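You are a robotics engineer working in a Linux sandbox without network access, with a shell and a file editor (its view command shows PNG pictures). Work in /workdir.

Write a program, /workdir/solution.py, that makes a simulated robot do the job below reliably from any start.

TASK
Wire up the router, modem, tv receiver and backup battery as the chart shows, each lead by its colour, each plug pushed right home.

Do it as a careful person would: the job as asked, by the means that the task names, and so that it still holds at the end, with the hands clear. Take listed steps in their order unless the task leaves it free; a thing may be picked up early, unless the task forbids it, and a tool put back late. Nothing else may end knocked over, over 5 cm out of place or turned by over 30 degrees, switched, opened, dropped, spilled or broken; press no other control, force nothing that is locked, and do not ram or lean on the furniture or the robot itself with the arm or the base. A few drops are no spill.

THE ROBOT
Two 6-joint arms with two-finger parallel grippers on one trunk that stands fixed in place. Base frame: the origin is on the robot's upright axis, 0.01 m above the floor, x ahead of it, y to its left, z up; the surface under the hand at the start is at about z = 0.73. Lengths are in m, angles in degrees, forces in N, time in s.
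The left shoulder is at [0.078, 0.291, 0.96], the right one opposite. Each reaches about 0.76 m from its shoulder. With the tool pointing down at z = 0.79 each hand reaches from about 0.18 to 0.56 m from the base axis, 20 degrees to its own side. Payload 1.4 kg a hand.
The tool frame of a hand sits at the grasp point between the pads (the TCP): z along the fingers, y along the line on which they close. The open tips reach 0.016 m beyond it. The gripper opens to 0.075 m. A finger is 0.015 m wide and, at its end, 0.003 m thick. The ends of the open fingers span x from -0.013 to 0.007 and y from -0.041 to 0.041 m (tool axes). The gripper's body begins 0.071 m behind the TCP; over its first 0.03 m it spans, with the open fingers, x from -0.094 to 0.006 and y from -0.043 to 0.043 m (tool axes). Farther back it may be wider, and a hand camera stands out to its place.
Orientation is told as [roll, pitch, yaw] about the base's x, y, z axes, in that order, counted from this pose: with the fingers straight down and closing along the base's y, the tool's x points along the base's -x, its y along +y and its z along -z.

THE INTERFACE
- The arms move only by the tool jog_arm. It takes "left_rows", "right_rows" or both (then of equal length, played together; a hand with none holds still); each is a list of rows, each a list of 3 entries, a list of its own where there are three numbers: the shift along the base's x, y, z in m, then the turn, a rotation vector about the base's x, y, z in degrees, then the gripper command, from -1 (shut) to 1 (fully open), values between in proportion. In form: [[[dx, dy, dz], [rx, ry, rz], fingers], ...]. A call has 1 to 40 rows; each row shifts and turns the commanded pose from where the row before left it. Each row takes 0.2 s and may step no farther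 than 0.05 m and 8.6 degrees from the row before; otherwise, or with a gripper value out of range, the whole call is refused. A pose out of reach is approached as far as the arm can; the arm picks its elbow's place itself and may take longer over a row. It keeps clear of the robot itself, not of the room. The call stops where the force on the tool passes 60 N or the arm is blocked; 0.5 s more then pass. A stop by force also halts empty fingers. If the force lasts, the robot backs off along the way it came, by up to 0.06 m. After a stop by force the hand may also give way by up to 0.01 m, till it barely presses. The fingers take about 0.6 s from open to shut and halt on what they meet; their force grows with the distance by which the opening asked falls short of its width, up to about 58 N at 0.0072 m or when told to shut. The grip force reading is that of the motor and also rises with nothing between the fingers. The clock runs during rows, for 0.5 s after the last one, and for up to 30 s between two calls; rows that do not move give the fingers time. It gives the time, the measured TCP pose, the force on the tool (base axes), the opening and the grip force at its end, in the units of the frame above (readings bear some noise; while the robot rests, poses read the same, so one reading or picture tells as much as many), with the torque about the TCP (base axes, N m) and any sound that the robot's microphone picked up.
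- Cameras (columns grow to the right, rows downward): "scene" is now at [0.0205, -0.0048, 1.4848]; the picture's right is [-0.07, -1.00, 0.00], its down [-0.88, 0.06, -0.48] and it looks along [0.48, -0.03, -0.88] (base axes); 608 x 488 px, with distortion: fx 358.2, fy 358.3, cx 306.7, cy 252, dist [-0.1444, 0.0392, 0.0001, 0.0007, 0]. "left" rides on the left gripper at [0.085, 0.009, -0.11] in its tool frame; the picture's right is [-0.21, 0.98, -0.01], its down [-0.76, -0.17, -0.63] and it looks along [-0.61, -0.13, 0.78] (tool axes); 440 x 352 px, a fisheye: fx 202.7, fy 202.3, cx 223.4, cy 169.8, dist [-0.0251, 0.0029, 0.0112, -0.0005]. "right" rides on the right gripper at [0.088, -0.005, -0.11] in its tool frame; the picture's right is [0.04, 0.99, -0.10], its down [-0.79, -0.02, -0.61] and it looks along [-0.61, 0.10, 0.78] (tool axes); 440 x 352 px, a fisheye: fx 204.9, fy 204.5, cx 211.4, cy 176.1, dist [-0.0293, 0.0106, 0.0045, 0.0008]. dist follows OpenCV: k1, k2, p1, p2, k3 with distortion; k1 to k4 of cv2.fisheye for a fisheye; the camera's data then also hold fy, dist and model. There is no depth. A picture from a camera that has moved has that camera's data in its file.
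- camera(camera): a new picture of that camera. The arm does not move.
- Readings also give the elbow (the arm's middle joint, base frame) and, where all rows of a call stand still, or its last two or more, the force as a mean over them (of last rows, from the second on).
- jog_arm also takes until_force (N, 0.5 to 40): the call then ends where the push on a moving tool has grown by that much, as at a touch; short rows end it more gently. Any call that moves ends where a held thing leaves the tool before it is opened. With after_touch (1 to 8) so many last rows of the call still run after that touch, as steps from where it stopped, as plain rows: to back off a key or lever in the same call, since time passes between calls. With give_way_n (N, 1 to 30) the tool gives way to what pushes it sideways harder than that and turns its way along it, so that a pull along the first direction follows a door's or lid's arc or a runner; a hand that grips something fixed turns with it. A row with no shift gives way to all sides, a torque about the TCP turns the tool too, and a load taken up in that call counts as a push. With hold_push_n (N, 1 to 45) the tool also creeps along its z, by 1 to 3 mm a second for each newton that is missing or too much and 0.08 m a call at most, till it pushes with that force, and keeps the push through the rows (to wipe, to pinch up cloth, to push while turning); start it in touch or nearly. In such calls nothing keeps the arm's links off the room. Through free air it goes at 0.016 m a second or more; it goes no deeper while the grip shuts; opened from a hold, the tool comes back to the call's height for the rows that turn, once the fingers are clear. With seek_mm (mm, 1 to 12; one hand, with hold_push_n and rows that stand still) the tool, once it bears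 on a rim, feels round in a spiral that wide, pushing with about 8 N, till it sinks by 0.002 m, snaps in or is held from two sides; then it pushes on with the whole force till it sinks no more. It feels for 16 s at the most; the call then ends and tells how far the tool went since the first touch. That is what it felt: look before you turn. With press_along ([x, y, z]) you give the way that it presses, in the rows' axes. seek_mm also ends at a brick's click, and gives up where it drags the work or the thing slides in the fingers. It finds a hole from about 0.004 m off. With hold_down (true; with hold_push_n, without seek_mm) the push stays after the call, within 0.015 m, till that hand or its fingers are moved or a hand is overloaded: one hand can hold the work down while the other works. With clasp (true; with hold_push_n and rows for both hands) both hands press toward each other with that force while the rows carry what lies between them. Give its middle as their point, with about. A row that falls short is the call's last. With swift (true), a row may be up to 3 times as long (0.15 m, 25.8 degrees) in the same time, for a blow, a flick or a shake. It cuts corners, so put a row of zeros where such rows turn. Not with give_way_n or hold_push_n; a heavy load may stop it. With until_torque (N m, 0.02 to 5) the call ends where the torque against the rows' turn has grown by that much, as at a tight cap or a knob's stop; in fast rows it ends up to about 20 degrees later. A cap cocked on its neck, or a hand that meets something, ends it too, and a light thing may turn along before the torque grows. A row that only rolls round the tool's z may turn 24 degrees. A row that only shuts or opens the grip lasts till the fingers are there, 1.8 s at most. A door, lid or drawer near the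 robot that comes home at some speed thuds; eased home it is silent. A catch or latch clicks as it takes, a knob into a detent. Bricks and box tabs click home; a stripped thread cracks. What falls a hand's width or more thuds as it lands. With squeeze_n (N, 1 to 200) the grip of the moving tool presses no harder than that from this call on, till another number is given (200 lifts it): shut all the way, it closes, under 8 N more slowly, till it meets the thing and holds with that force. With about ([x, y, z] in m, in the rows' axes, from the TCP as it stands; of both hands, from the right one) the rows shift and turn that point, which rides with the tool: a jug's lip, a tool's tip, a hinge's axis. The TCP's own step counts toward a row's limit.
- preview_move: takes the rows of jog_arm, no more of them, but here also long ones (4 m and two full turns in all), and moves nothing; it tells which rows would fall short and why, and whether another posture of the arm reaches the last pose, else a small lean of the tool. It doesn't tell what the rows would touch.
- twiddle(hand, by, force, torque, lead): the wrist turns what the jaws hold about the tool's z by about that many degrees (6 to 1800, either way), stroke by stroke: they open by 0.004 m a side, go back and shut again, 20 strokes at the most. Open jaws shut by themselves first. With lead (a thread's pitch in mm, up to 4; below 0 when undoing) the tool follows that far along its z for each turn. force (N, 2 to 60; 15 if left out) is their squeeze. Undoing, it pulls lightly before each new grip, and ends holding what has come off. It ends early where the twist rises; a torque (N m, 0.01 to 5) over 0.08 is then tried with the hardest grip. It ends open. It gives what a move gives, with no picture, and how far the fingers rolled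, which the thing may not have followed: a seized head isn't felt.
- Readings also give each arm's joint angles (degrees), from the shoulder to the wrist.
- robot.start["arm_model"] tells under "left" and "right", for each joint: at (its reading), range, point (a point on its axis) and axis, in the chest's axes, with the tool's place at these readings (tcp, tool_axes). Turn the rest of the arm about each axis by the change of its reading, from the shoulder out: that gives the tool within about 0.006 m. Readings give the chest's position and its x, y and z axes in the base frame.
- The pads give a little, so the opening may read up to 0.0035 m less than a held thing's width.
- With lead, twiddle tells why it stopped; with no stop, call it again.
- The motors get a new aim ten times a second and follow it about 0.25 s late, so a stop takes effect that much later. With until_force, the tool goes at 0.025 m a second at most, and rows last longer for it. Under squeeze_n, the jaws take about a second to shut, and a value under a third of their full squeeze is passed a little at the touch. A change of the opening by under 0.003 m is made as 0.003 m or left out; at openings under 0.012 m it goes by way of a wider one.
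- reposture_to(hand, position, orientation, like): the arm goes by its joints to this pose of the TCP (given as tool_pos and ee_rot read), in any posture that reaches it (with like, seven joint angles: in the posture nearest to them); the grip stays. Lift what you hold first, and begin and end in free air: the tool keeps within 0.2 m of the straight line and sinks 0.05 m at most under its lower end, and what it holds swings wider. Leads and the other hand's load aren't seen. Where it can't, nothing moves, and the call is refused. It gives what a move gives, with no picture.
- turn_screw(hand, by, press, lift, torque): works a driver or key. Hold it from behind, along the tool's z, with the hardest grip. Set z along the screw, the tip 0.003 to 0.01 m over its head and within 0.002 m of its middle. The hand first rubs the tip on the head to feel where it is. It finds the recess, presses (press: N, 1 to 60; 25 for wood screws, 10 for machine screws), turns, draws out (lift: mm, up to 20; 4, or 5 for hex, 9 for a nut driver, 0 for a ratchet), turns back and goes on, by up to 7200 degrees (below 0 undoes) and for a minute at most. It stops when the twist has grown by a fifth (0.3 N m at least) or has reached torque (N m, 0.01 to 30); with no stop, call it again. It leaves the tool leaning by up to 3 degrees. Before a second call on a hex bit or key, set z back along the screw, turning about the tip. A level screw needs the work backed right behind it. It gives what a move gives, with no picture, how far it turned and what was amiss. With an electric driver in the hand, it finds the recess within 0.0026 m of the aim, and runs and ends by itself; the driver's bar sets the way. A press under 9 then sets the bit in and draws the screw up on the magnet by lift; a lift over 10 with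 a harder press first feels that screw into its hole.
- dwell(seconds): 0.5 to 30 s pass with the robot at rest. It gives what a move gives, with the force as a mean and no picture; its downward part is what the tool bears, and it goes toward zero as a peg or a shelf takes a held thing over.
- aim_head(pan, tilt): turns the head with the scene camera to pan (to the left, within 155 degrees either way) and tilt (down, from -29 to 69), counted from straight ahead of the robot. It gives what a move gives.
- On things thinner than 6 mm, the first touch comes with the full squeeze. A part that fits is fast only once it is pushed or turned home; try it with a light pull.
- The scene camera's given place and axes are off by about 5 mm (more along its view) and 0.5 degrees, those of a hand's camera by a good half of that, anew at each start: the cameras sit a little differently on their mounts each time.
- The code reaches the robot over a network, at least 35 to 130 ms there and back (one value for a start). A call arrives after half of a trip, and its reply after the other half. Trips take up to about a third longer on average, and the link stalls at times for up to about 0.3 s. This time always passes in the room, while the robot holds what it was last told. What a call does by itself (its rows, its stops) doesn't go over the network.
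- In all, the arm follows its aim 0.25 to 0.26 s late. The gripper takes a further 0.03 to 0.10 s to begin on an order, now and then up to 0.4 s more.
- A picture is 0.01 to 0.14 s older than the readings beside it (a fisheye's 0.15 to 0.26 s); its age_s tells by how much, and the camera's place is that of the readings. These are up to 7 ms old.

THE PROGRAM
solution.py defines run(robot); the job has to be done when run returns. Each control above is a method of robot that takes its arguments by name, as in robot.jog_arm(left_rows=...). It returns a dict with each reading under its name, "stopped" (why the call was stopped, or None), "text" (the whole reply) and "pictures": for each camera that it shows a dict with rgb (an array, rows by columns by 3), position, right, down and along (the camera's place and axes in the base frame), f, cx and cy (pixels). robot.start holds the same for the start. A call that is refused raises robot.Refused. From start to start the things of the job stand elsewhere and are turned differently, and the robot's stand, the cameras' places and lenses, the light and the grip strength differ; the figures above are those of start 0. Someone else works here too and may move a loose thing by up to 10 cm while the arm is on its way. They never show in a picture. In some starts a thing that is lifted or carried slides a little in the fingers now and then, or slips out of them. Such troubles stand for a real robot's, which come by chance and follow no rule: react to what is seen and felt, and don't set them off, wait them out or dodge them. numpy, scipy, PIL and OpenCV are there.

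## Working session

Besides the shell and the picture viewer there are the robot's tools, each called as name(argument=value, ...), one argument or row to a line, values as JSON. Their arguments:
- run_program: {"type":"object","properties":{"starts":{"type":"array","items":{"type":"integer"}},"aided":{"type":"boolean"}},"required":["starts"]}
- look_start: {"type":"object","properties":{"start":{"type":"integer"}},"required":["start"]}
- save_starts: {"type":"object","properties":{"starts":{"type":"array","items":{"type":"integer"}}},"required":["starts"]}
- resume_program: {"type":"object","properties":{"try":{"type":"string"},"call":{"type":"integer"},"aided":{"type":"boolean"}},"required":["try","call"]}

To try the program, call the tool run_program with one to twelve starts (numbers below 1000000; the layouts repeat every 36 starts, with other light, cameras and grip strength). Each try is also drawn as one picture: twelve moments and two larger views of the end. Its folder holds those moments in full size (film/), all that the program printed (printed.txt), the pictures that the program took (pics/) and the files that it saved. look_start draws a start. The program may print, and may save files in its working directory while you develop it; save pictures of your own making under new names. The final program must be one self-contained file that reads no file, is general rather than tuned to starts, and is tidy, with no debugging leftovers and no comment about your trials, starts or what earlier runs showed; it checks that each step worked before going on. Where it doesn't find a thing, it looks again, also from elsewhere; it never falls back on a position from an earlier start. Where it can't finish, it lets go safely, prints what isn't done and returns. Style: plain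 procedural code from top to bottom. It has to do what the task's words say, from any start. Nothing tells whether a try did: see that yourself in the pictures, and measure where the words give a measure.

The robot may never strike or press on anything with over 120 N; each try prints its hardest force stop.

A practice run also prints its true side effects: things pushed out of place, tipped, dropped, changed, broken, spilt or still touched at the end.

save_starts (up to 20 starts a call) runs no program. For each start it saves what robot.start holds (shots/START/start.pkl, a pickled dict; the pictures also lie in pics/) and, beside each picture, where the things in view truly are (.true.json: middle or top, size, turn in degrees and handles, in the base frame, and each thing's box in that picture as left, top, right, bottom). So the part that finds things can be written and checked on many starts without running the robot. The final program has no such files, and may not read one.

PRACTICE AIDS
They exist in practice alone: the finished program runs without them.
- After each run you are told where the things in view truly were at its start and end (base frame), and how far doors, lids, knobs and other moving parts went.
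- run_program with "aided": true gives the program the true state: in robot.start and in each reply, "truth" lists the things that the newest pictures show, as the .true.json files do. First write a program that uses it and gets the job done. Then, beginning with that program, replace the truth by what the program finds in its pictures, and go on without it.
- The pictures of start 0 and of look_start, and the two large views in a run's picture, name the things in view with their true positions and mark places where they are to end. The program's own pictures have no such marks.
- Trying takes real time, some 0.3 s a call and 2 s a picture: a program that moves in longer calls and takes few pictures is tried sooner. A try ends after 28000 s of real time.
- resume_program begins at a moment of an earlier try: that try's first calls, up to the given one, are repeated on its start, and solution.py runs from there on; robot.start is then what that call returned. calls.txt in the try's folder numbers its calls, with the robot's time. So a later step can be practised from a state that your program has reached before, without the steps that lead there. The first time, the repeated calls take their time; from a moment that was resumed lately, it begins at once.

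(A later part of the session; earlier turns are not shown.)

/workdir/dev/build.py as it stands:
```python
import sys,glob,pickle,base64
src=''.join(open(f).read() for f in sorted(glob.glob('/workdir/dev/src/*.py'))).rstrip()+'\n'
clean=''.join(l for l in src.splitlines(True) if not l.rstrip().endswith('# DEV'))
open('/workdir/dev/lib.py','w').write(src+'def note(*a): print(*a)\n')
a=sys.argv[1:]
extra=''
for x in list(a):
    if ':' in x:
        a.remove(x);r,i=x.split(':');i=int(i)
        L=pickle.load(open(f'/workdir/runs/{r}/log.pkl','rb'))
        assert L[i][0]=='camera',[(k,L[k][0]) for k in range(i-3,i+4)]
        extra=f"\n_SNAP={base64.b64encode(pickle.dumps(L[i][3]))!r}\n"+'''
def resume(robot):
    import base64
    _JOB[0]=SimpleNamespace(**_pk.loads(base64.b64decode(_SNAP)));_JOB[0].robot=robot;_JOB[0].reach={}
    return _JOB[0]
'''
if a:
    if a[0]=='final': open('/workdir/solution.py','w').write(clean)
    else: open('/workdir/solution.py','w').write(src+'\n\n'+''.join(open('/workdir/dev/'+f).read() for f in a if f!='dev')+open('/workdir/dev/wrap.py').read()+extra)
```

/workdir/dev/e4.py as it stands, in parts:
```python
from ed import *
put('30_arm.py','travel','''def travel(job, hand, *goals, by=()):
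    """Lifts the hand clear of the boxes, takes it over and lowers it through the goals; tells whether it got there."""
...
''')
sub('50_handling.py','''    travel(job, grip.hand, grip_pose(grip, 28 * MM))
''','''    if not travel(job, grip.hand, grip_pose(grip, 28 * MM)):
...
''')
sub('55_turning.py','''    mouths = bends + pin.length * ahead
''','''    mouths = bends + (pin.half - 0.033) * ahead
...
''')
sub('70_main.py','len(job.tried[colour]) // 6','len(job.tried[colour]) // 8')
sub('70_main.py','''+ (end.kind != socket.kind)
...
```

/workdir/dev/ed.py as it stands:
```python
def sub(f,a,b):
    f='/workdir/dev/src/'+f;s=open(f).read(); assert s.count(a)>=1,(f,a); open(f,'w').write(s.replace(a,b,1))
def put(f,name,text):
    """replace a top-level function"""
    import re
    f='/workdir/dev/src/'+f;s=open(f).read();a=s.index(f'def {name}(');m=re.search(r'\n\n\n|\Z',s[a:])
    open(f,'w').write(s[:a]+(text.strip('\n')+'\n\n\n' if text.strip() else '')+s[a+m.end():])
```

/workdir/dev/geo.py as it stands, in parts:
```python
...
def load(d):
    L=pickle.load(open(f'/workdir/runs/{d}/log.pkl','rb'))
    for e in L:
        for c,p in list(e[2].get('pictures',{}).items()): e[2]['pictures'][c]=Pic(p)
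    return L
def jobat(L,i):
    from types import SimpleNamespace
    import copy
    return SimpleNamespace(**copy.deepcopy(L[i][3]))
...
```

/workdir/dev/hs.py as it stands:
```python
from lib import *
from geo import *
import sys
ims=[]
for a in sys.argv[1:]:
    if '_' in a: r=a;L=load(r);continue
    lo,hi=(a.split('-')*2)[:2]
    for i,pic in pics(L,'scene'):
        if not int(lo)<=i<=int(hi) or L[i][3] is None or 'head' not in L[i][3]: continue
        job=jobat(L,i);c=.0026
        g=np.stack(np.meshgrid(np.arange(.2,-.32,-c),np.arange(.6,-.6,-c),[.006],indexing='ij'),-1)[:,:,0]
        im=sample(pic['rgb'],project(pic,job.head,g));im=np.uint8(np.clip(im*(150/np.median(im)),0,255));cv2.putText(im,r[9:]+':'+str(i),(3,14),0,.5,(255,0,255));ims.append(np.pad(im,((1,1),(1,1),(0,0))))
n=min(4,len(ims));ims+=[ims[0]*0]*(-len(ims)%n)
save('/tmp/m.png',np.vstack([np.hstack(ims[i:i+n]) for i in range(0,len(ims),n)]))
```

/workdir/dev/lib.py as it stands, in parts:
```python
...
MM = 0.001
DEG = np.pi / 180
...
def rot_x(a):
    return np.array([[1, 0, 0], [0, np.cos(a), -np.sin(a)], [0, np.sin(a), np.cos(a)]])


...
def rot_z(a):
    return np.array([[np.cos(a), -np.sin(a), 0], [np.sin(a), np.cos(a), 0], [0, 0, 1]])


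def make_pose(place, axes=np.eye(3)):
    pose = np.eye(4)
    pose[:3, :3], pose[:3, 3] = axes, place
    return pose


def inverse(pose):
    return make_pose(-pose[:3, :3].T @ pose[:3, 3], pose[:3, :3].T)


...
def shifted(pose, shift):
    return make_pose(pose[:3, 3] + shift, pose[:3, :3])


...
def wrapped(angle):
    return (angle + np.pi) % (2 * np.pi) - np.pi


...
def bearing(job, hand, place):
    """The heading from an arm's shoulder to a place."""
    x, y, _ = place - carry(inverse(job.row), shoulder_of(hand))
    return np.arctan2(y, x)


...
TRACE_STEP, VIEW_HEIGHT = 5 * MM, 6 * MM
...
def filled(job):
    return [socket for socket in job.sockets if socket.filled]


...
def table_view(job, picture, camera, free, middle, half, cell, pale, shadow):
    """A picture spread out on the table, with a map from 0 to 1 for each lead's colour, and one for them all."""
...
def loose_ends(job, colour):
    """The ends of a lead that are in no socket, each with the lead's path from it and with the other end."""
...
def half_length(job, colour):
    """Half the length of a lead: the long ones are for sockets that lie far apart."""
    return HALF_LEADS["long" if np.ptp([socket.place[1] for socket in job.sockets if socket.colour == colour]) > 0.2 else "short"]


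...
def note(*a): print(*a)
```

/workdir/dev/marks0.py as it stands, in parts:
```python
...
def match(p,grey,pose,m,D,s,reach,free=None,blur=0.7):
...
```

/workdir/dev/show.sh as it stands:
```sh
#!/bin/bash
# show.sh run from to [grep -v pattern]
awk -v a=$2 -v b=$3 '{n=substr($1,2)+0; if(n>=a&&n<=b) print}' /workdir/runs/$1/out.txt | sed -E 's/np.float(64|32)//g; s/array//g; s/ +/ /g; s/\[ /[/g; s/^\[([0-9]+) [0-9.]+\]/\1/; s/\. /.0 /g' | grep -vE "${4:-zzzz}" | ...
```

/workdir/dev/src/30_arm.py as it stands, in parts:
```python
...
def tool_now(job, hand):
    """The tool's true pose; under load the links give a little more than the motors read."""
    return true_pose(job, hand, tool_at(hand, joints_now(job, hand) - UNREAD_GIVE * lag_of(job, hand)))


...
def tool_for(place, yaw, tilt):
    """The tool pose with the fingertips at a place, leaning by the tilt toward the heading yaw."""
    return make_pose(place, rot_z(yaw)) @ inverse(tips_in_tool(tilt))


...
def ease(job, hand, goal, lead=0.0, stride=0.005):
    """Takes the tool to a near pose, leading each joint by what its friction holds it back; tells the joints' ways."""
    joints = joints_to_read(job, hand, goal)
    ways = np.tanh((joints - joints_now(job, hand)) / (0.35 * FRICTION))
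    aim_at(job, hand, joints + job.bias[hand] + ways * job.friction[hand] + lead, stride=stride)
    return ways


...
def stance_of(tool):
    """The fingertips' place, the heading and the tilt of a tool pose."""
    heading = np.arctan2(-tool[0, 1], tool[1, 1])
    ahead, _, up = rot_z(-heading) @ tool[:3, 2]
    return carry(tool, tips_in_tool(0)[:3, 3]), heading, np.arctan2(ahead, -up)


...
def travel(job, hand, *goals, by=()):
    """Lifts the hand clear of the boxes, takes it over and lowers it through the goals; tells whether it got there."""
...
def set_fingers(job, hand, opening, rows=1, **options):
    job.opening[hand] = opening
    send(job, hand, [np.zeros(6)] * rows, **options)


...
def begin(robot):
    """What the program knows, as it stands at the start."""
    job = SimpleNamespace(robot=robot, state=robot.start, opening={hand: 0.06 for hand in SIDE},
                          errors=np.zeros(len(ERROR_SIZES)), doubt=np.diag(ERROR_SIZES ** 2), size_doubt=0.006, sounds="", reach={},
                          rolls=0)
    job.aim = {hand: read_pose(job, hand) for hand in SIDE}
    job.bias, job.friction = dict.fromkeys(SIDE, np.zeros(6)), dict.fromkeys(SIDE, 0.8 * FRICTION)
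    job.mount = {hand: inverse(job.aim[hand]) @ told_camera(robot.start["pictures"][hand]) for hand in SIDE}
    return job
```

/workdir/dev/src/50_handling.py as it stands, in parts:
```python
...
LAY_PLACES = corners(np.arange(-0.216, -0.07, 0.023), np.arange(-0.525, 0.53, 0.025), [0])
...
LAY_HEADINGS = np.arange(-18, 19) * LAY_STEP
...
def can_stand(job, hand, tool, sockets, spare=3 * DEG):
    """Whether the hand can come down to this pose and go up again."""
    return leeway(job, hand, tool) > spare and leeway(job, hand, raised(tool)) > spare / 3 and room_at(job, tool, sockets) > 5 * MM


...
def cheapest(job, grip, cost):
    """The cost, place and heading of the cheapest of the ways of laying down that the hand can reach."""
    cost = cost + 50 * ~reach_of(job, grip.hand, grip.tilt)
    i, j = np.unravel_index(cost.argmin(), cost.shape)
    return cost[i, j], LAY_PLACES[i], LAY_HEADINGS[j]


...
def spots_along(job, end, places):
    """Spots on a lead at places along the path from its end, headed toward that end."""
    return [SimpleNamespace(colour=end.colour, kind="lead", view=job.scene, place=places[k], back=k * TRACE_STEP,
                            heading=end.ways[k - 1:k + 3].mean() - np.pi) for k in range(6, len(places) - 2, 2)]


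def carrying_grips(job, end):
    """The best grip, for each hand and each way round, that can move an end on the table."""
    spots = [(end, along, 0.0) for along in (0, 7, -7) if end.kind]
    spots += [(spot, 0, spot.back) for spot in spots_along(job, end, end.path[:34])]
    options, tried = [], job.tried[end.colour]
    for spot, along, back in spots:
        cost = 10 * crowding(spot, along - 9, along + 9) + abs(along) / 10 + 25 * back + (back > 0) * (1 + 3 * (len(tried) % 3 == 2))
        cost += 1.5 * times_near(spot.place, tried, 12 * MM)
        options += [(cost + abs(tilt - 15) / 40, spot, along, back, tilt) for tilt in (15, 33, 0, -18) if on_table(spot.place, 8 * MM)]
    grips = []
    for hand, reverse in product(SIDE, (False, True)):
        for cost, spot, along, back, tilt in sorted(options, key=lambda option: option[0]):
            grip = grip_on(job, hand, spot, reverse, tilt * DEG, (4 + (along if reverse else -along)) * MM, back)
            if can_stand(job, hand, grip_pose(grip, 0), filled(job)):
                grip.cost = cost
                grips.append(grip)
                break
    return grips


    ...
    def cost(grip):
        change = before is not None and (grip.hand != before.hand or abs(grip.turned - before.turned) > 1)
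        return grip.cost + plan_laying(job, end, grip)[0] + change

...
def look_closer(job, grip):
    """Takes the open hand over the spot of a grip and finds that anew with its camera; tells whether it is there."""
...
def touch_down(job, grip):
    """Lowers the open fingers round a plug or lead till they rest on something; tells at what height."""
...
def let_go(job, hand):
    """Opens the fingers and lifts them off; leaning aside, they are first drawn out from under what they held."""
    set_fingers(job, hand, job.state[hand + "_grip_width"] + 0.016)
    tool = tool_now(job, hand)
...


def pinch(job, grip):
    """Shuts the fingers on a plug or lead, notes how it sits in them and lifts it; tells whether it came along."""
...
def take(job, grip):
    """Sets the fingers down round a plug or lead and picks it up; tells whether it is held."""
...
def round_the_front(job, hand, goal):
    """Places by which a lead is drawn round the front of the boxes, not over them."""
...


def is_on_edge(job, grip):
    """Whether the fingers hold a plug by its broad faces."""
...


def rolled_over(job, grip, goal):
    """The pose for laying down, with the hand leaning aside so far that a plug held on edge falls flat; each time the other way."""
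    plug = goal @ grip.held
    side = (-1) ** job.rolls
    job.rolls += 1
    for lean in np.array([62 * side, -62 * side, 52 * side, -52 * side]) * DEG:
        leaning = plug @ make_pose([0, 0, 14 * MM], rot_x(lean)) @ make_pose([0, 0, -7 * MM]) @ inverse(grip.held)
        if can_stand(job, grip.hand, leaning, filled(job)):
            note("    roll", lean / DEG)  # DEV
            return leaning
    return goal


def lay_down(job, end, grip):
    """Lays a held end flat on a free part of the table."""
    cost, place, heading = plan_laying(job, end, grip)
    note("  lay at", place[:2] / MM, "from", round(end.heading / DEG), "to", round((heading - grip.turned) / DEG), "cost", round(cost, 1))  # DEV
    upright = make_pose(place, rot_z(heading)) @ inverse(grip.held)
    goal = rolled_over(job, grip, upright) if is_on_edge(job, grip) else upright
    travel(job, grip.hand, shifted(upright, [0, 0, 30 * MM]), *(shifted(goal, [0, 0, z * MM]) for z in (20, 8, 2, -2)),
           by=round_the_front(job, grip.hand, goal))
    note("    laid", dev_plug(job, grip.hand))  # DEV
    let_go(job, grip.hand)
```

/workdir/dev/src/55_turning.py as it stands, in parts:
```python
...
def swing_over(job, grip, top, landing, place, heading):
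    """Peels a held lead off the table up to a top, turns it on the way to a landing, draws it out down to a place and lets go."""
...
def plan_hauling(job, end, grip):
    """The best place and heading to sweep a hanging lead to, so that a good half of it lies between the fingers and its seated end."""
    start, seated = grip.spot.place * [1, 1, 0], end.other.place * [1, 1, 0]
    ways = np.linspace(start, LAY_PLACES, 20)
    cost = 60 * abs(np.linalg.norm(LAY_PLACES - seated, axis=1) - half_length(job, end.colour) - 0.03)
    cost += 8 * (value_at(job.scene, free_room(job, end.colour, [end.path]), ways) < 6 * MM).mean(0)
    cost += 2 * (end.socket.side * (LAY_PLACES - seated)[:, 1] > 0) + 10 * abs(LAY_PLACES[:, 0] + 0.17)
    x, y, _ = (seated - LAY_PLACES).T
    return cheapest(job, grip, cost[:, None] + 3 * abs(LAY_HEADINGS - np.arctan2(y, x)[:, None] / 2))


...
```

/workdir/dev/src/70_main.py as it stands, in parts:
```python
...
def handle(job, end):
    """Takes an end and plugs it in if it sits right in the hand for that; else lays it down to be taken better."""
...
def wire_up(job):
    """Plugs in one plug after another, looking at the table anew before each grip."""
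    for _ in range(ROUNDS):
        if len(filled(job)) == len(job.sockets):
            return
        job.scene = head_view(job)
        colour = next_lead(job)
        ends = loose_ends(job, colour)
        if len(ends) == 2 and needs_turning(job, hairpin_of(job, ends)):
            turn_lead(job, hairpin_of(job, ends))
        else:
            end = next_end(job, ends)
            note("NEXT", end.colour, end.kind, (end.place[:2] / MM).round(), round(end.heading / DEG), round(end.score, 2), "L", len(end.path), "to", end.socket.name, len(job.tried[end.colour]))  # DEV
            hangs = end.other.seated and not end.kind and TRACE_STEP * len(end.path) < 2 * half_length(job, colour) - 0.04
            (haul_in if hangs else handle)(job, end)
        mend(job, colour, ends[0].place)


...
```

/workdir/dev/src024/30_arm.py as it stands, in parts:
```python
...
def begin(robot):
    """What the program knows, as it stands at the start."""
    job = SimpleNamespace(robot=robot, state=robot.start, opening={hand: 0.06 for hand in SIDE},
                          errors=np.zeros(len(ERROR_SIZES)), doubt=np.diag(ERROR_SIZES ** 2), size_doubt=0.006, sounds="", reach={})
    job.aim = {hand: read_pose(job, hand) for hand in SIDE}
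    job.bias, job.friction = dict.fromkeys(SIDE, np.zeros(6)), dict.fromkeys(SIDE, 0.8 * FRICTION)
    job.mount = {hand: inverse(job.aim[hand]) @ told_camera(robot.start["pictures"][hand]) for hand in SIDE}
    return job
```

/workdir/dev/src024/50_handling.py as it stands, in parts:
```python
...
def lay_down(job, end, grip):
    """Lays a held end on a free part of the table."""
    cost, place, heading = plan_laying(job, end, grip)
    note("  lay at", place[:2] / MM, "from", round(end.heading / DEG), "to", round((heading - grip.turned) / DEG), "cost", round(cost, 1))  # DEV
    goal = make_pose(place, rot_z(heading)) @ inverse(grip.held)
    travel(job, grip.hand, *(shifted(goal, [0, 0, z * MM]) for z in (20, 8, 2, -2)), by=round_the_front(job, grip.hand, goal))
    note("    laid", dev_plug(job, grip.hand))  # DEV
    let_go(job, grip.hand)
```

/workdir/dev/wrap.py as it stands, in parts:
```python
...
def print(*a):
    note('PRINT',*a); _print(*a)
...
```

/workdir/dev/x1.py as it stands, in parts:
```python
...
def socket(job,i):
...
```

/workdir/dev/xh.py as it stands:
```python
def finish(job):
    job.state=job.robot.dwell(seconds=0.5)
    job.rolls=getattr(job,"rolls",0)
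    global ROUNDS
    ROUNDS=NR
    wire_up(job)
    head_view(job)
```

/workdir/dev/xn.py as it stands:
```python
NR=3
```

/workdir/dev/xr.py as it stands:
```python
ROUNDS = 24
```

```bash
cd /workdir/dev; export OMP_NUM_THREADS=1; python3 - <<'E'
from ed import *
put('50_handling.py','rolled_over','''def rolled_over(job, grip, place):
    """A pose to lay a plug down from that is held on edge, leaning aside so far that it falls flat; each time the other way."""
    side = (-1) ** job.rolls
    job.rolls += 1
    for lean, back, twist in product((-side * 65 * DEG, side * 65 * DEG), (0, 0.03), np.array([0, 10, -10, 20, -20]) * DEG):
        plug = make_pose(place + [-back, 0, 16 * MM], rot_z(bearing(job, grip.hand, place) + twist) @ rot_x(lean))
        leaning = plug @ make_pose([0, 0, -7 * MM]) @ inverse(grip.held)
        if can_stand(job, grip.hand, leaning, filled(job)):
            note("    roll", lean / DEG)  # DEV
            return leaning
    return None
''')
sub('50_handling.py','''    goal = rolled_over(job, grip, upright) if is_on_edge(job, grip) else upright
''','''    leaning = rolled_over(job, grip, place) if grip.final and is_on_edge(job, grip) else None
    goal = upright if leaning is None else leaning
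''')
sub('50_handling.py','shifted(upright, [0, 0, 30 * MM])','shifted(upright, [0, 0, 40 * MM])')
E
echo NR=2 > xn.py; python3 build.py dev xh.py xn.py 025_start42:327
```

```text
(no output)
```

resume_program(
  try="025_start42",
  call=327,
  aided=true,
)

```text
start 42: the program ran to its end; ended at 667 s after 26 calls; force stops 0; side effects: none; picture: runs/033_start42/film.png
truly, at the start (base frame, m): blue lead middle [0.454, 0.482, 0.734]; blue network plug middle [0.348, 0.512, 0.737], turned 58.0 degrees; blue network plug middle [0.375, 0.553, 0.737], turned 66.0 degrees; red lead middle [0.574, 0.387, 0.757]; red round plug middle [0.423, 0.337, 0.737], turned 125.0 degrees; red flat plug middle [0.456, 0.413, 0.736], turned 84.0 degrees; green lead middle [0.439, 0.108, 0.734]; green round plug middle [0.35, 0.173, 0.737], turned 45.0 degrees; green round plug middle [0.383, 0.205, 0.737], turned 40.0 degrees; black lead middle [0.714, -0.311, 0.734]; black round plug middle [0.62, -0.321, 0.737], turned 72.0 degrees; black round plug middle [0.605, -0.281, 0.737], turned 83.0 degrees; yellow lead middle [0.648, -0.184, 0.734]; yellow network plug middle [0.507, -0.234, 0.737], turned 123.0 degrees; yellow network plug middle [0.485, -0.2, 0.737], turned 122.0 degrees
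truly, at the end (base frame, m): blue lead middle [0.411, 0.345, 0.752]; blue network plug middle [0.51, 0.262, 0.758], turned 92.0 degrees; blue network plug middle [0.364, 0.443, 0.74], turned 146.0 degrees; red lead middle [0.376, 0.232, 0.744]; red round plug middle [0.501, 0.388, 0.758], turned -86.0 degrees; red flat plug middle [0.517, 0.093, 0.758], turned -89.0 degrees; green lead middle [0.414, 0.104, 0.75]; green round plug middle [0.514, 0.166, 0.758], turned -88.0 degrees; green round plug middle [0.52, 0.045, 0.758], turned -90.0 degrees; black lead middle [0.714, -0.311, 0.734]; black round plug middle [0.62, -0.321, 0.737], turned 72.0 degrees; black round plug middle [0.605, -0.281, 0.737], turned 83.0 degrees; yellow lead middle [0.35, 0.059, 0.74]; yellow network plug middle [0.482, 0.007, 0.74], turned -76.0 degrees; yellow network plug middle [0.432, -0.093, 0.737], turned -137.0 degrees
```

```bash
cd /workdir/dev; export OMP_NUM_THREADS=1; W=170 ./show.sh 033_start42 0 200 'push|feel' | cut -c1-150; rm -f /tmp/m.png; python3 hs.py 033_start42 0-200
```

```text
2 NEXT blue network [-46.0 338.] 22 0.8 L 52 to TV RECEIVER LAN 2
2 grip ('left', 'FINAL')
4 see network [-39.3 338.8] 24 score 0.79 crowd 0.0
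6 down: floor 1.4 miss [2.03 1.01 0.04] F[3.5 1.1 -7.4] w25.5 T[0.455, 0.461, 0.742] 138.0 80
7 shut: width 12.1 ahead 7.7 z 1.4 F[3.4 0.8 -7.2] w10.5 T[0.455, 0.461, 0.742] -142.0 84
8 lay at [-78.0 325.] from 24 to 20 cost 2.0
8 roll -65.0
9 laid F[0.9 -0.2 0.7] w10.5 T[0.418, 0.446, 0.746] -74.0 88
14 NEXT blue network [-84.0 312.] 27 0.82 L 52 to TV RECEIVER LAN 3
14 grip ('left', 'FINAL')
16 see network [-76.5 314.3] 23 score 0.73 crowd 0.0
18 down: floor 1.6 miss [1.28 0.49 0.01] F[5.4 2.1 -11.0 ] w26.5 T[0.42, 0.433, 0.739] 113.0 90
19 shut: width 12.1 ahead 7.4 z 1.5 F[4.8 1.6 -10.0 ] w10.5 T[0.421, 0.433, 0.739] -78.0 90
20 lay at [-78.0 350.] from 23 to 60 cost 2.5
20 roll 65.0
21 laid F[1.5 1.2 1.3] w10.5 T[0.389, 0.468, 0.744] 117.0 90
```

```bash
cd /workdir/dev; export OMP_NUM_THREADS=1; python3 - <<'E'
from ed import *
put('50_handling.py','rolled_over','')
put('50_handling.py','is_on_edge','')
sub('50_handling.py','''    upright = make_pose(place, rot_z(heading)) @ inverse(grip.held)
    leaning = rolled_over(job, grip, place) if grip.final and is_on_edge(job, grip) else None
    goal = upright if leaning is None else leaning
    travel(job, grip.hand, shifted(upright, [0, 0, 40 * MM]), *(shifted(goal, [0, 0, z * MM]) for z in (20, 8, 2, -2)),
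           by=round_the_front(job, grip.hand, goal))
''','''    goal = make_pose(place, rot_z(heading)) @ inverse(grip.held)
    travel(job, grip.hand, *(shifted(goal, [0, 0, z * MM]) for z in (30, 20, 8, 2, -2)), by=round_the_front(job, grip.hand, goal))
''')
sub('30_arm.py',''', reach={},
                          rolls=0)''',', reach={})')
sub('50_handling.py','''def carrying_grips(job, end):
    """The best grip, for each hand and each way round, that can move an end on the table."""
    spots = [(end, along, 0.0) for along in (0, 7, -7) if end.kind]
    spots += [(spot, 0, spot.back) for spot in spots_along(job, end, end.path[:34])]
''','''def carrying_grips(job, end, wanted=0.0):
    """The best grip, for each hand and each way round, on an end or on its lead, about as far back from it as wanted."""
    spots = [(end, along, 0.0) for along in (0, 7, -7) if end.kind and not wanted]
    spots += [(spot, 0, spot.back) for spot in spots_along(job, end, end.path) if spot.back < max(0.16, wanted + 0.02)]
''')
sub('50_handling.py','+ 25 * back + (back > 0)','+ 25 * abs(back - wanted)\n        cost += (back > 0)')
sub('50_handling.py','''(len(tried) % 3 == 2))
        cost += 1.5 * times_near''','''(len(tried) % 3 == 2)) + 1.5 * times_near''')
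put('55_turning.py','haul_in','''def comb(job, grip, place, heading):
    """Slides the fingers over the table to a place while a lead runs through them, and picks it up there; tells whether it is held."""
    hand, spot = grip.hand, grip.spot
    touch_down(job, grip)
    set_fingers(job, hand, 13 * MM)
    for x, y, yaw in np.linspace([*spot.place[:2], spot.heading + grip.turned], [*place[:2], heading], 14)[1:]:
        ease(job, hand, tool_for([x, y, stance_of(tool_now(job, hand))[0][2] - 2.5 * MM], yaw, grip.tilt), stride=0.01)
    spot.place, spot.heading = stance_of(tool_now(job, hand))[0], heading - grip.turned
    if pinch(job, grip):
        return True
    let_go(job, hand)
    return False


def haul_in(job, end):
    """Hangs up the free half of a lead whose other end is seated, so that it comes up and untwists, and lays it out anew."""
    half = half_length(job, end.colour)
    grips = carrying_grips(job, end, 0 if end.hangs else half - 0.05)
    grip = min(grips, default=None, key=lambda grip: grip.cost + plan_hauling(job, end, grip)[0])
    job.tried[end.colour].append(grip.spot.place if grip else end.place)
    note("  HAUL", end.hangs, grip and (grip.hand, grip.back, plan_hauling(job, end, grip)))  # DEV
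    if grip and look_closer(job, grip):
        _, place, heading = plan_hauling(job, end, grip)
        if comb(job, grip, place, heading) if end.hangs else take(job, grip):
            place = grip.spot.place if end.hangs else place
            top = np.array([-0.06, end.other.place[1], min(np.linalg.norm(place - end.other.place) - 0.01, half + 0.01)])
            swing_over(job, grip, top, top, place, heading)
''')
sub('55_turning.py','''    """The best place and heading to sweep a hanging lead to, so that a good half of it lies between the fingers and its seated end."""''','''    """The best place and heading to draw a lead to, with a good half of it between the fingers and its seated end."""''')
sub('55_turning.py','''    x, y, _ = (seated - LAY_PLACES).T
    return cheapest(job, grip, cost[:, None] + 3 * abs(LAY_HEADINGS - np.arctan2(y, x)[:, None] / 2))
''','''    x, y, _ = (seated - LAY_PLACES).T[..., None]
    askew = LAY_HEADINGS - (np.arctan2(y, x) / 2 if end.hangs else np.arctan2(y, x) + grip.turned + end.socket.side * 30 * DEG)
    return cheapest(job, grip, cost[:, None] + 3 * abs(wrapped(askew)))
''')
sub('55_turning.py','half_length(job, end.colour) - 0.03)','half_length(job, end.colour) - (0.03 if end.hangs else -0.02))')
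sub('70_main.py','''            hangs = end.other.seated and not end.kind and TRACE_STEP * len(end.path) < 2 * half_length(job, colour) - 0.04
            (haul_in if hangs else handle)(job, end)
''','''            if end.other.seated and (end.hangs or len(job.tried[colour]) % 5 == 3):
                haul_in(job, end)
            else:
                handle(job, end)
''')
E
cat > xn.py <<'E'
NR=3
_f=finish
def finish(job):
    job.tried['blue'].append(np.array([0,0,0.]));_f(job)
E
python3 build.py dev xh.py xn.py 025_start42:327
```

```text
(no output)
```

resume_program(
  try="025_start42",
  call=327,
  aided=true,
)

```text
start 42: the program ran to its end; ended at 694 s after 41 calls; force stops 0; side effects: none; picture: runs/034_start42/film.png
truly, at the start (base frame, m): blue lead middle [0.454, 0.482, 0.734]; blue network plug middle [0.348, 0.512, 0.737], turned 58.0 degrees; blue network plug middle [0.375, 0.553, 0.737], turned 66.0 degrees; red lead middle [0.574, 0.387, 0.757]; red round plug middle [0.423, 0.337, 0.737], turned 125.0 degrees; red flat plug middle [0.456, 0.413, 0.736], turned 84.0 degrees; green lead middle [0.439, 0.108, 0.734]; green round plug middle [0.35, 0.173, 0.737], turned 45.0 degrees; green round plug middle [0.383, 0.205, 0.737], turned 40.0 degrees; black lead middle [0.714, -0.311, 0.734]; black round plug middle [0.62, -0.321, 0.737], turned 72.0 degrees; black round plug middle [0.605, -0.281, 0.737], turned 83.0 degrees; yellow lead middle [0.648, -0.184, 0.734]; yellow network plug middle [0.507, -0.234, 0.737], turned 123.0 degrees; yellow network plug middle [0.485, -0.2, 0.737], turned 122.0 degrees
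truly, at the end (base frame, m): blue lead middle [0.443, 0.35, 0.749]; blue network plug middle [0.51, 0.262, 0.758], turned 92.0 degrees; blue network plug middle [0.422, 0.458, 0.742], turned 152.0 degrees; red lead middle [0.379, 0.239, 0.745]; red round plug middle [0.501, 0.389, 0.759], turned -84.0 degrees; red flat plug middle [0.517, 0.093, 0.758], turned -90.0 degrees; green lead middle [0.414, 0.104, 0.75]; green round plug middle [0.514, 0.166, 0.758], turned -88.0 degrees; green round plug middle [0.52, 0.045, 0.758], turned -90.0 degrees; black lead middle [0.714, -0.311, 0.734]; black round plug middle [0.62, -0.321, 0.737], turned 72.0 degrees; black round plug middle [0.605, -0.281, 0.737], turned 83.0 degrees; yellow lead middle [0.35, 0.059, 0.74]; yellow network plug middle [0.482, 0.007, 0.74], turned -76.0 degrees; yellow network plug middle [0.432, -0.093, 0.737], turned -137.0 degrees
```

```bash
cd /workdir/dev; export OMP_NUM_THREADS=1; W=170 ./show.sh 034_start42 0 200 'push|feel' | cut -c1-150; rm -f /tmp/m.png; python3 hs.py 034_start42 0-200
```

```text
2 NEXT blue network [-46.0 338.] 22 0.8 L 52 to TV RECEIVER LAN 3
2 HAUL False ('left', 0.16, ((0.32769580572207296), ([-0.17, 0.08, 0.0 ]), (0.8726646259971648)))
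4 see lead [-59.1 226.1] 64 score 0.99 crowd 0.01
6 down: floor 4.8 miss [0.76 0.89 0.01] F[1.7 -0.1 -8.0 ] w17.7 T[0.501, 0.389, 0.759] -84.0 89
7 shut: width 1.0 ahead 2.8 z 4.1 F[1.6 -0.3 -7.8] w0.0 T[0.501, 0.389, 0.759] -84.0 89
8 STOPPED left stopped in row 4 (left hand): the held thing left the tool; the commanded pose is now the measured one {}
13 NEXT blue network [-58.0 330.] 22 0.81 L 51 to TV RECEIVER LAN 4
13 grip ('left', 'FINAL')
15 see network [-49.0 329.3] 10 score 0.75 crowd 0.01
18 down: floor 1.2 miss [0.85 0.03 0.02] F[5.1 1.6 -9.8] w24.8 T[0.442, 0.451, 0.742] 132.0 81
19 shut: width 12.1 ahead 9.5 z 1.3 F[4.4 1.3 -8.9] w10.5 T[0.443, 0.451, 0.74] -149.0 88
20 lay at [-101.0 325.] from 10 to 30 cost 2.1
21 laid F[2.2 1.2 -4.4] w10.5 T[0.399, 0.44, 0.741] -121.0 88
26 NEXT blue network [-104.0 318.] 32 0.83 L 75 to TV RECEIVER LAN 5
26 grip ('left', 'FINAL')
28 see network [-97.3 319.5] 19 score 0.82 crowd 0.01
31 down: floor 1.9 miss [3.26 1.55 0.04] F[5.9 1.7 -12.6] w26.5 T[0.399, 0.437, 0.74] 126.0 90
33 down: floor 1.9 miss [1.0 0.64 0.0 ] F[7.1 2.5 -14.5] w26.5 T[0.399, 0.437, 0.74] 126.0 90
34 shut: width 12.1 ahead 7.0 z 1.9 F[4.9 1.7 -11.1] w10.5 T[0.403, 0.44, 0.739] -52.0 90
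35 lay at [-78.0 350.] from 19 to 70 cost 2.3
36 laid F[1.2 1.3 -3.3] w10.5 T[0.428, 0.471, 0.741] -36.0 89
```

View /tmp/m.png

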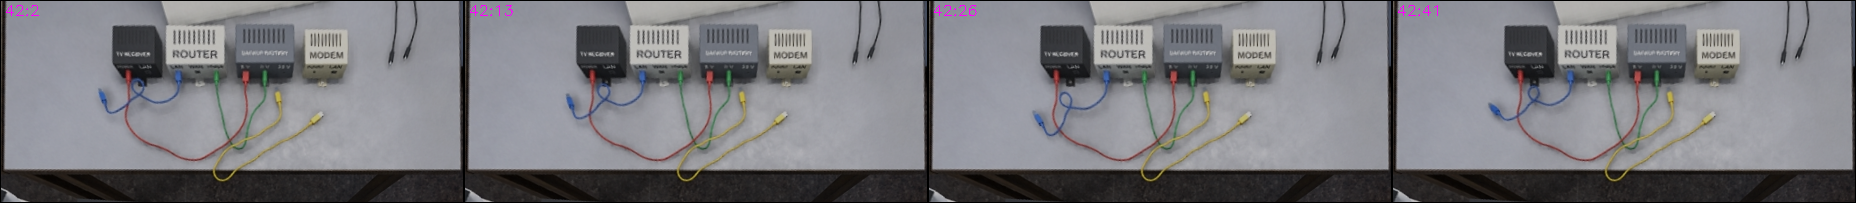

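```bash
cd /workdir/dev; export OMP_NUM_THREADS=1; grep -n "whole_turns\|2 \* np.pi" src024/70_main.py src024/50_handling.py src024/40_plugs.py | cut -c1-220; python3 build.py; cat > wt.py <<'E'
from lib import *
from geo import *
import sys,re
for r in sys.argv[1:]:
    L=load(r);o=[]
    for ln in open(f'/workdir/runs/{r}/out.txt'):
        m=re.match(r'\[(\d+) [\d.]+\] NEXT (\w+)',ln)
        if not m: continue
        i=int(m[1]);job=jobat(L,i);job.reach={};pic=L[i][2]['pictures']['scene']
        s=[s for s in job.sockets if s.colour==m[2] and not s.filled]
        if len(s)!=1: continue
        job.scene=table_view(job,pic,job.head,np.ones(pic["rgb"].shape[:2],bool),(0.02,0,VIEW_HEIGHT),(0.26,0.6),2*MM,0.06,0.2)
        e=loose_ends(job,m[2])[0];s=s[0]
        wt=2*np.pi*round((s.side*45*DEG-e.ways[:28].mean()+np.pi)/(2*np.pi))
        tot=(e.ways[-3:].mean()+wt-np.pi-s.side*np.pi)/DEG
        o.append(f"{i}{m[2][:3]}:L{len(e.path)},d{np.linalg.norm(e.path[-1]-e.other.place)/MM:.0f},x{tot:.0f}")
    print(r,' '.join(o))
E
python3 wt.py 025_start{36,37,42,43} 030_start{37,42,43,44} 034_start42
```

```text
src024/70_main.py:61:    whole_turns = 2 * np.pi * round((socket.side * 45 * DEG - end.heading) / (2 * np.pi))
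src024/70_main.py:62:    end.socket, end.heading, end.ways = socket, end.heading + whole_turns, end.ways + whole_turns
025_start36 62gre:L78,d34,x-5 141red:L68,d34,x-10 237yel:L27,d233,x-143 250yel:L30,d235,x-106 263yel:L32,d235,x-120 275yel:L31,d234,x-112 287yel:L33,d234,x-122 301yel:L36,d235,x-122 363bla:L71,d48,x8 445blu:L75,d36,x7
025_start37 55gre:L77,d33,x1 123yel:L54,d236,x177 230red:L44,d235,x125 370bla:L39,d35,x0 382bla:L41,d35,x-3 398bla:L41,d35,x-5 410bla:L43,d36,x2 415bla:L42,d39,x-5 428bla:L42,d34,x8 440bla:L42,d36,x0
025_start42 74gre:L75,d38,x12 151red:L23,d275,x-189 300blu:L74,d38,x3 315blu:L74,d37,x337 327blu:L52,d35,x-33 340blu:L71,d39,x-31 353blu:L77,d39,x348 368blu:L79,d39,x326
025_start43 103gre:L79,d34,x-9 184yel:L62,d35,x4 196yel:L60,d34,x6 208yel:L64,d35,x5 305blu:L76,d33,x6 365bla:L74,d36,x1
030_start37 57gre:L77,d33,x-2 123yel:L40,d35,x-22 137yel:L41,d35,x0 148yel:L40,d40,x7 153yel:L41,d35,x0 158yel:L41,d36,x-15 163yel:L41,d35,x-12 205red:L114,d36,x4 277blu:L74,d35,x-1 364bla:L71,d38,x16 432bla:L71,d33,x6 502yel:L41,d35,x-10
030_start42 86gre:L77,d36,x0 162red:L27,d279,x-154 255yel:L35,d275,x-203 332blu:L75,d38,x12 478bla:L73,d36,x-11 493bla:L25,d144,x320 505bla:L71,d37,x15 517bla:L71,d36,x9 530bla:L67,d37,x7 542bla:L69,d34,x9
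030_start43 76gre:L79,d32,x-2 139yel:L118,d35,x-368 221red:L44,d232,x137 271blu:L53,d34,x-10 329bla:L74,d35,x1
030_start44 77gre:L78,d34,x-2 146red:L113,d35,x6 230yel:L86,d35,x21 302blu:L74,d35,x14 368bla:L74,d35,x3
034_start42 2blu:L52,d36,x-38 13blu:L51,d38,x-38 26blu:L75,d35,x337
```

```bash
cd /workdir/dev; echo NR=2 > xn.py; python3 build.py dev xh.py xn.py 030_start42:517
```

```text
(no output)
```

resume_program(
  try="030_start42",
  call=517,
  aided=true,
)

```text
start 42: the program ran to its end; ended at 1024 s after 29 calls; force stops 0; side effects: none; picture: runs/035_start42/film.png
truly, at the start (base frame, m): blue lead middle [0.454, 0.482, 0.734]; blue network plug middle [0.348, 0.512, 0.737], turned 58.0 degrees; blue network plug middle [0.375, 0.553, 0.737], turned 66.0 degrees; red lead middle [0.574, 0.387, 0.757]; red round plug middle [0.423, 0.337, 0.737], turned 125.0 degrees; red flat plug middle [0.456, 0.413, 0.736], turned 84.0 degrees; green lead middle [0.439, 0.108, 0.734]; green round plug middle [0.35, 0.173, 0.737], turned 45.0 degrees; green round plug middle [0.383, 0.205, 0.737], turned 40.0 degrees; black lead middle [0.714, -0.311, 0.734]; black round plug middle [0.62, -0.321, 0.737], turned 72.0 degrees; black round plug middle [0.605, -0.281, 0.737], turned 83.0 degrees; yellow lead middle [0.648, -0.184, 0.734]; yellow network plug middle [0.507, -0.234, 0.737], turned 123.0 degrees; yellow network plug middle [0.485, -0.2, 0.737], turned 122.0 degrees
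truly, at the end (base frame, m): blue lead middle [0.404, 0.291, 0.746]; blue network plug middle [0.506, 0.339, 0.759], turned -87.0 degrees; blue network plug middle [0.51, 0.262, 0.758], turned -87.0 degrees; red lead middle [0.378, 0.241, 0.746]; red round plug middle [0.5, 0.388, 0.758], turned -86.0 degrees; red flat plug middle [0.518, 0.092, 0.758], turned -87.0 degrees; green lead middle [0.412, 0.1, 0.743]; green round plug middle [0.514, 0.166, 0.758], turned -86.0 degrees; green round plug middle [0.52, 0.045, 0.758], turned -88.0 degrees; black lead middle [0.411, -0.08, 0.75]; black round plug middle [0.449, -0.172, 0.737], turned -104.0 degrees; black round plug middle [0.522, -0.003, 0.758], turned 93.0 degrees; yellow lead middle [0.43, 0.0, 0.752]; yellow network plug middle [0.512, 0.214, 0.758], turned -84.0 degrees; yellow network plug middle [0.532, -0.129, 0.758], turned -89.0 degrees
```

```bash
cd /workdir/dev; python3 build.py dev xh.py xn.py 025_start36:275
```

```text
(no output)
```

resume_program(
  try="025_start36",
  call=275,
  aided=true,
)

```text
start 36: the program ran to its end; ended at 575 s after 27 calls; force stops 0; side effects: none; picture: runs/036_start36/film.png
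truly, at the start (base frame, m): blue lead middle [0.55, 0.386, 0.733]; blue network plug middle [0.452, 0.408, 0.736], turned 59.0 degrees; blue network plug middle [0.45, 0.439, 0.736], turned 69.0 degrees; red lead middle [0.472, 0.292, 0.732]; red round plug middle [0.325, 0.261, 0.736], turned 39.0 degrees; red flat plug middle [0.33, 0.346, 0.735], turned 83.0 degrees; green lead middle [0.312, 0.064, 0.733]; green round plug middle [0.322, 0.186, 0.736], turned -18.0 degrees; green round plug middle [0.402, 0.135, 0.736], turned -32.0 degrees; black lead middle [0.574, -0.392, 0.733]; black round plug middle [0.518, -0.448, 0.736], turned 92.0 degrees; black round plug middle [0.465, -0.444, 0.736], turned 118.0 degrees; yellow lead middle [0.501, -0.453, 0.735]; yellow network plug middle [0.349, -0.493, 0.736], turned 90.0 degrees; yellow network plug middle [0.35, -0.397, 0.736], turned 39.0 degrees
truly, at the end (base frame, m): blue lead middle [0.55, 0.386, 0.733]; blue network plug middle [0.452, 0.408, 0.736], turned 59.0 degrees; blue network plug middle [0.45, 0.439, 0.736], turned 69.0 degrees; red lead middle [0.358, 0.094, 0.743]; red round plug middle [0.479, 0.24, 0.758], turned 88.0 degrees; red flat plug middle [0.466, -0.055, 0.758], turned 87.0 degrees; green lead middle [0.36, -0.046, 0.744]; green round plug middle [0.469, 0.012, 0.758], turned -89.0 degrees; green round plug middle [0.464, -0.107, 0.758], turned -90.0 degrees; black lead middle [0.34, -0.461, 0.733]; black round plug middle [0.256, -0.4, 0.736], turned -1.0 degrees; black round plug middle [0.38, -0.332, 0.736], turned -4.0 degrees; yellow lead middle [0.336, -0.267, 0.748]; yellow network plug middle [0.457, -0.282, 0.758], turned -93.0 degrees; yellow network plug middle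 [0.375, -0.178, 0.737], turned 149.0 degrees
```

```bash
cd /workdir/dev; export OMP_NUM_THREADS=1; for r in 035_start42 036_start36; do W=170 ./show.sh $r 0 200 'push|feel|sight|touch|light|rest' | cut -c1-130; done; rm -f /tmp/m.png; python3 hs.py 035_start42 0-200 036_start36 0-200
```

```text
2 NEXT black round [-78.0 -316.] -115 0.8 L 70 to MODEM POWER 3
2 HAUL False ('right', 0.15, ((2.3136898029773425), ([-0.17, -0.2 , 0.0 ]), (-0.17453292519943295)))
4 see lead [-88.0 -208.8] 39 score 1.0 crowd 0.54
7 down: floor 2.4 miss [2.25 0.04 0.02] F[1.1 0.5 -6.6] w18.0 T[0.532, -0.13, 0.758] -88.0 90
8 shut: width 4.2 ahead 1.0 z 2.9 F[0.8 0.9 -6.6] w3.1 T[0.532, -0.13, 0.758] -88.0 90
16 NEXT black round [-94.0 -196.] 40 0.81 L 58 to MODEM POWER 4
16 grip ('right', (0, 15, 0.03, (2.1)))
18 see lead [-117.6 -214.0 ] 35 score 1.0 crowd 0.45
21 down: floor 0.8 miss [0.46 0.91 0.01] F[1.4 0.2 -6.2] w19.0 T[0.44, -0.072, 0.742] -46.0 98
22 shut: width 6.0 ahead 3.2 z 0.6 F[1.4 0.0 -6.0 ] w4.8 T[0.44, -0.071, 0.742] -50.0 99
23 lay at [-124.0 -300.] from 40 to -30 cost 1.6
24 laid F[1.2 -0.2 -4.5] w4.8 T[0.446, -0.183, 0.747] -114.0 98
2 NEXT yellow network [-102.0 -214.] 13 0.76 L 31 to ROUTER WAN 3
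2 HAUL False ('right', 0.08, ((0.7540188770690892), ([-0.17, -0.5 , 0.0 ]), (1.3962634015954636)))
4 see lead [-180.5 -229.8] 21 score 0.99 crowd 0.28
6 down: floor 0.4 miss [1.61 0.56 0.02] F[-0.3 -0.4 -9.0 ] w17.6 T[0.368, -0.23, 0.739] -85.0 77
7 shut: width 6.1 ahead 2.4 z 0.5 F[-0.2 -0.5 -9.2] w5.2 T[0.367, -0.228, 0.739] -85.0 77
15 NEXT yellow network [-110.0 -346.] 70 0.68 L 50 to ROUTER WAN 4
15 grip ('right', (0, 15, 0.06, (3.1)))
17 see lead [-140.9 -399.6] 79 score 1.0 crowd 0.18
19 down: floor 0.2 miss [0.24 0.5 0.01] F[0.6 -0.6 -8.6] w17.9 T[0.257, -0.401, 0.736] -2.0 90
20 shut: width 5.9 ahead 4.1 z 0.5 F[1.0 -0.6 -9.4] w5.0 T[0.256, -0.4, 0.736] -1.0 90
21 lay at [-124.0 -200.] from 70 to 80 cost 2.5
22 laid F[0.6 0.0 -3.7] w5.0 T[0.391, -0.171, 0.738] 29.0 84
```

View /tmp/m.png

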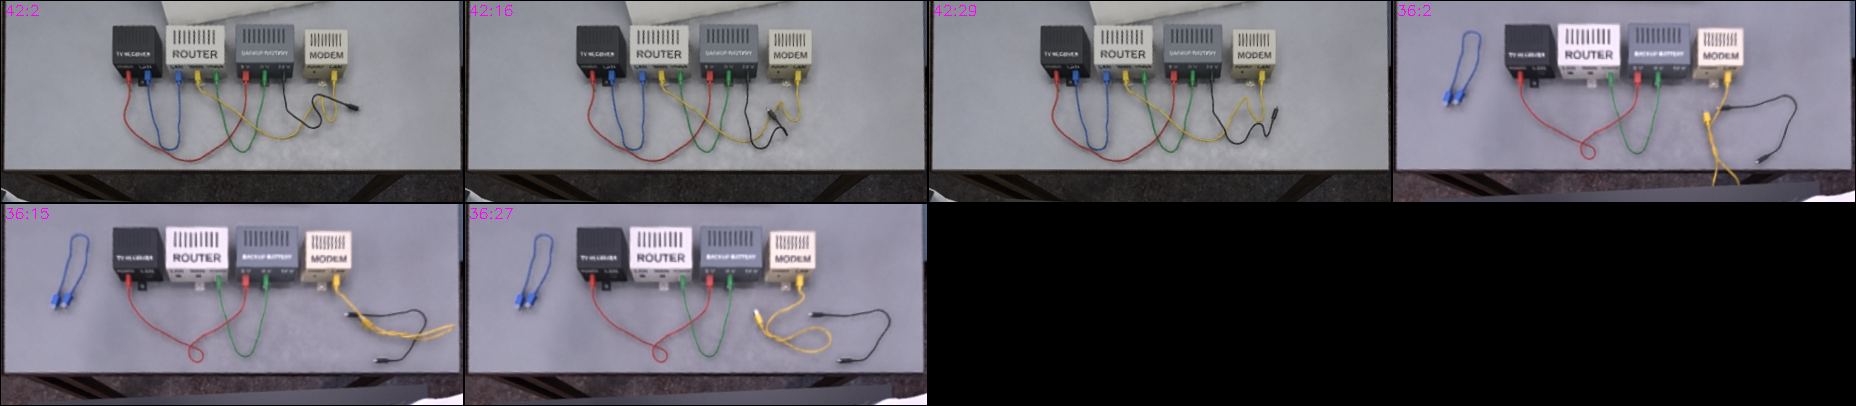

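```bash
cd /workdir/dev; sed -i 's/len(job.tried\[colour\]) % 5 == 3/len(job.tried[colour]) % 5 == 4/' src/70_main.py; echo "ROUNDS = 30" > xr.py; python3 build.py dev xr.py
```

```text
(no output)
```

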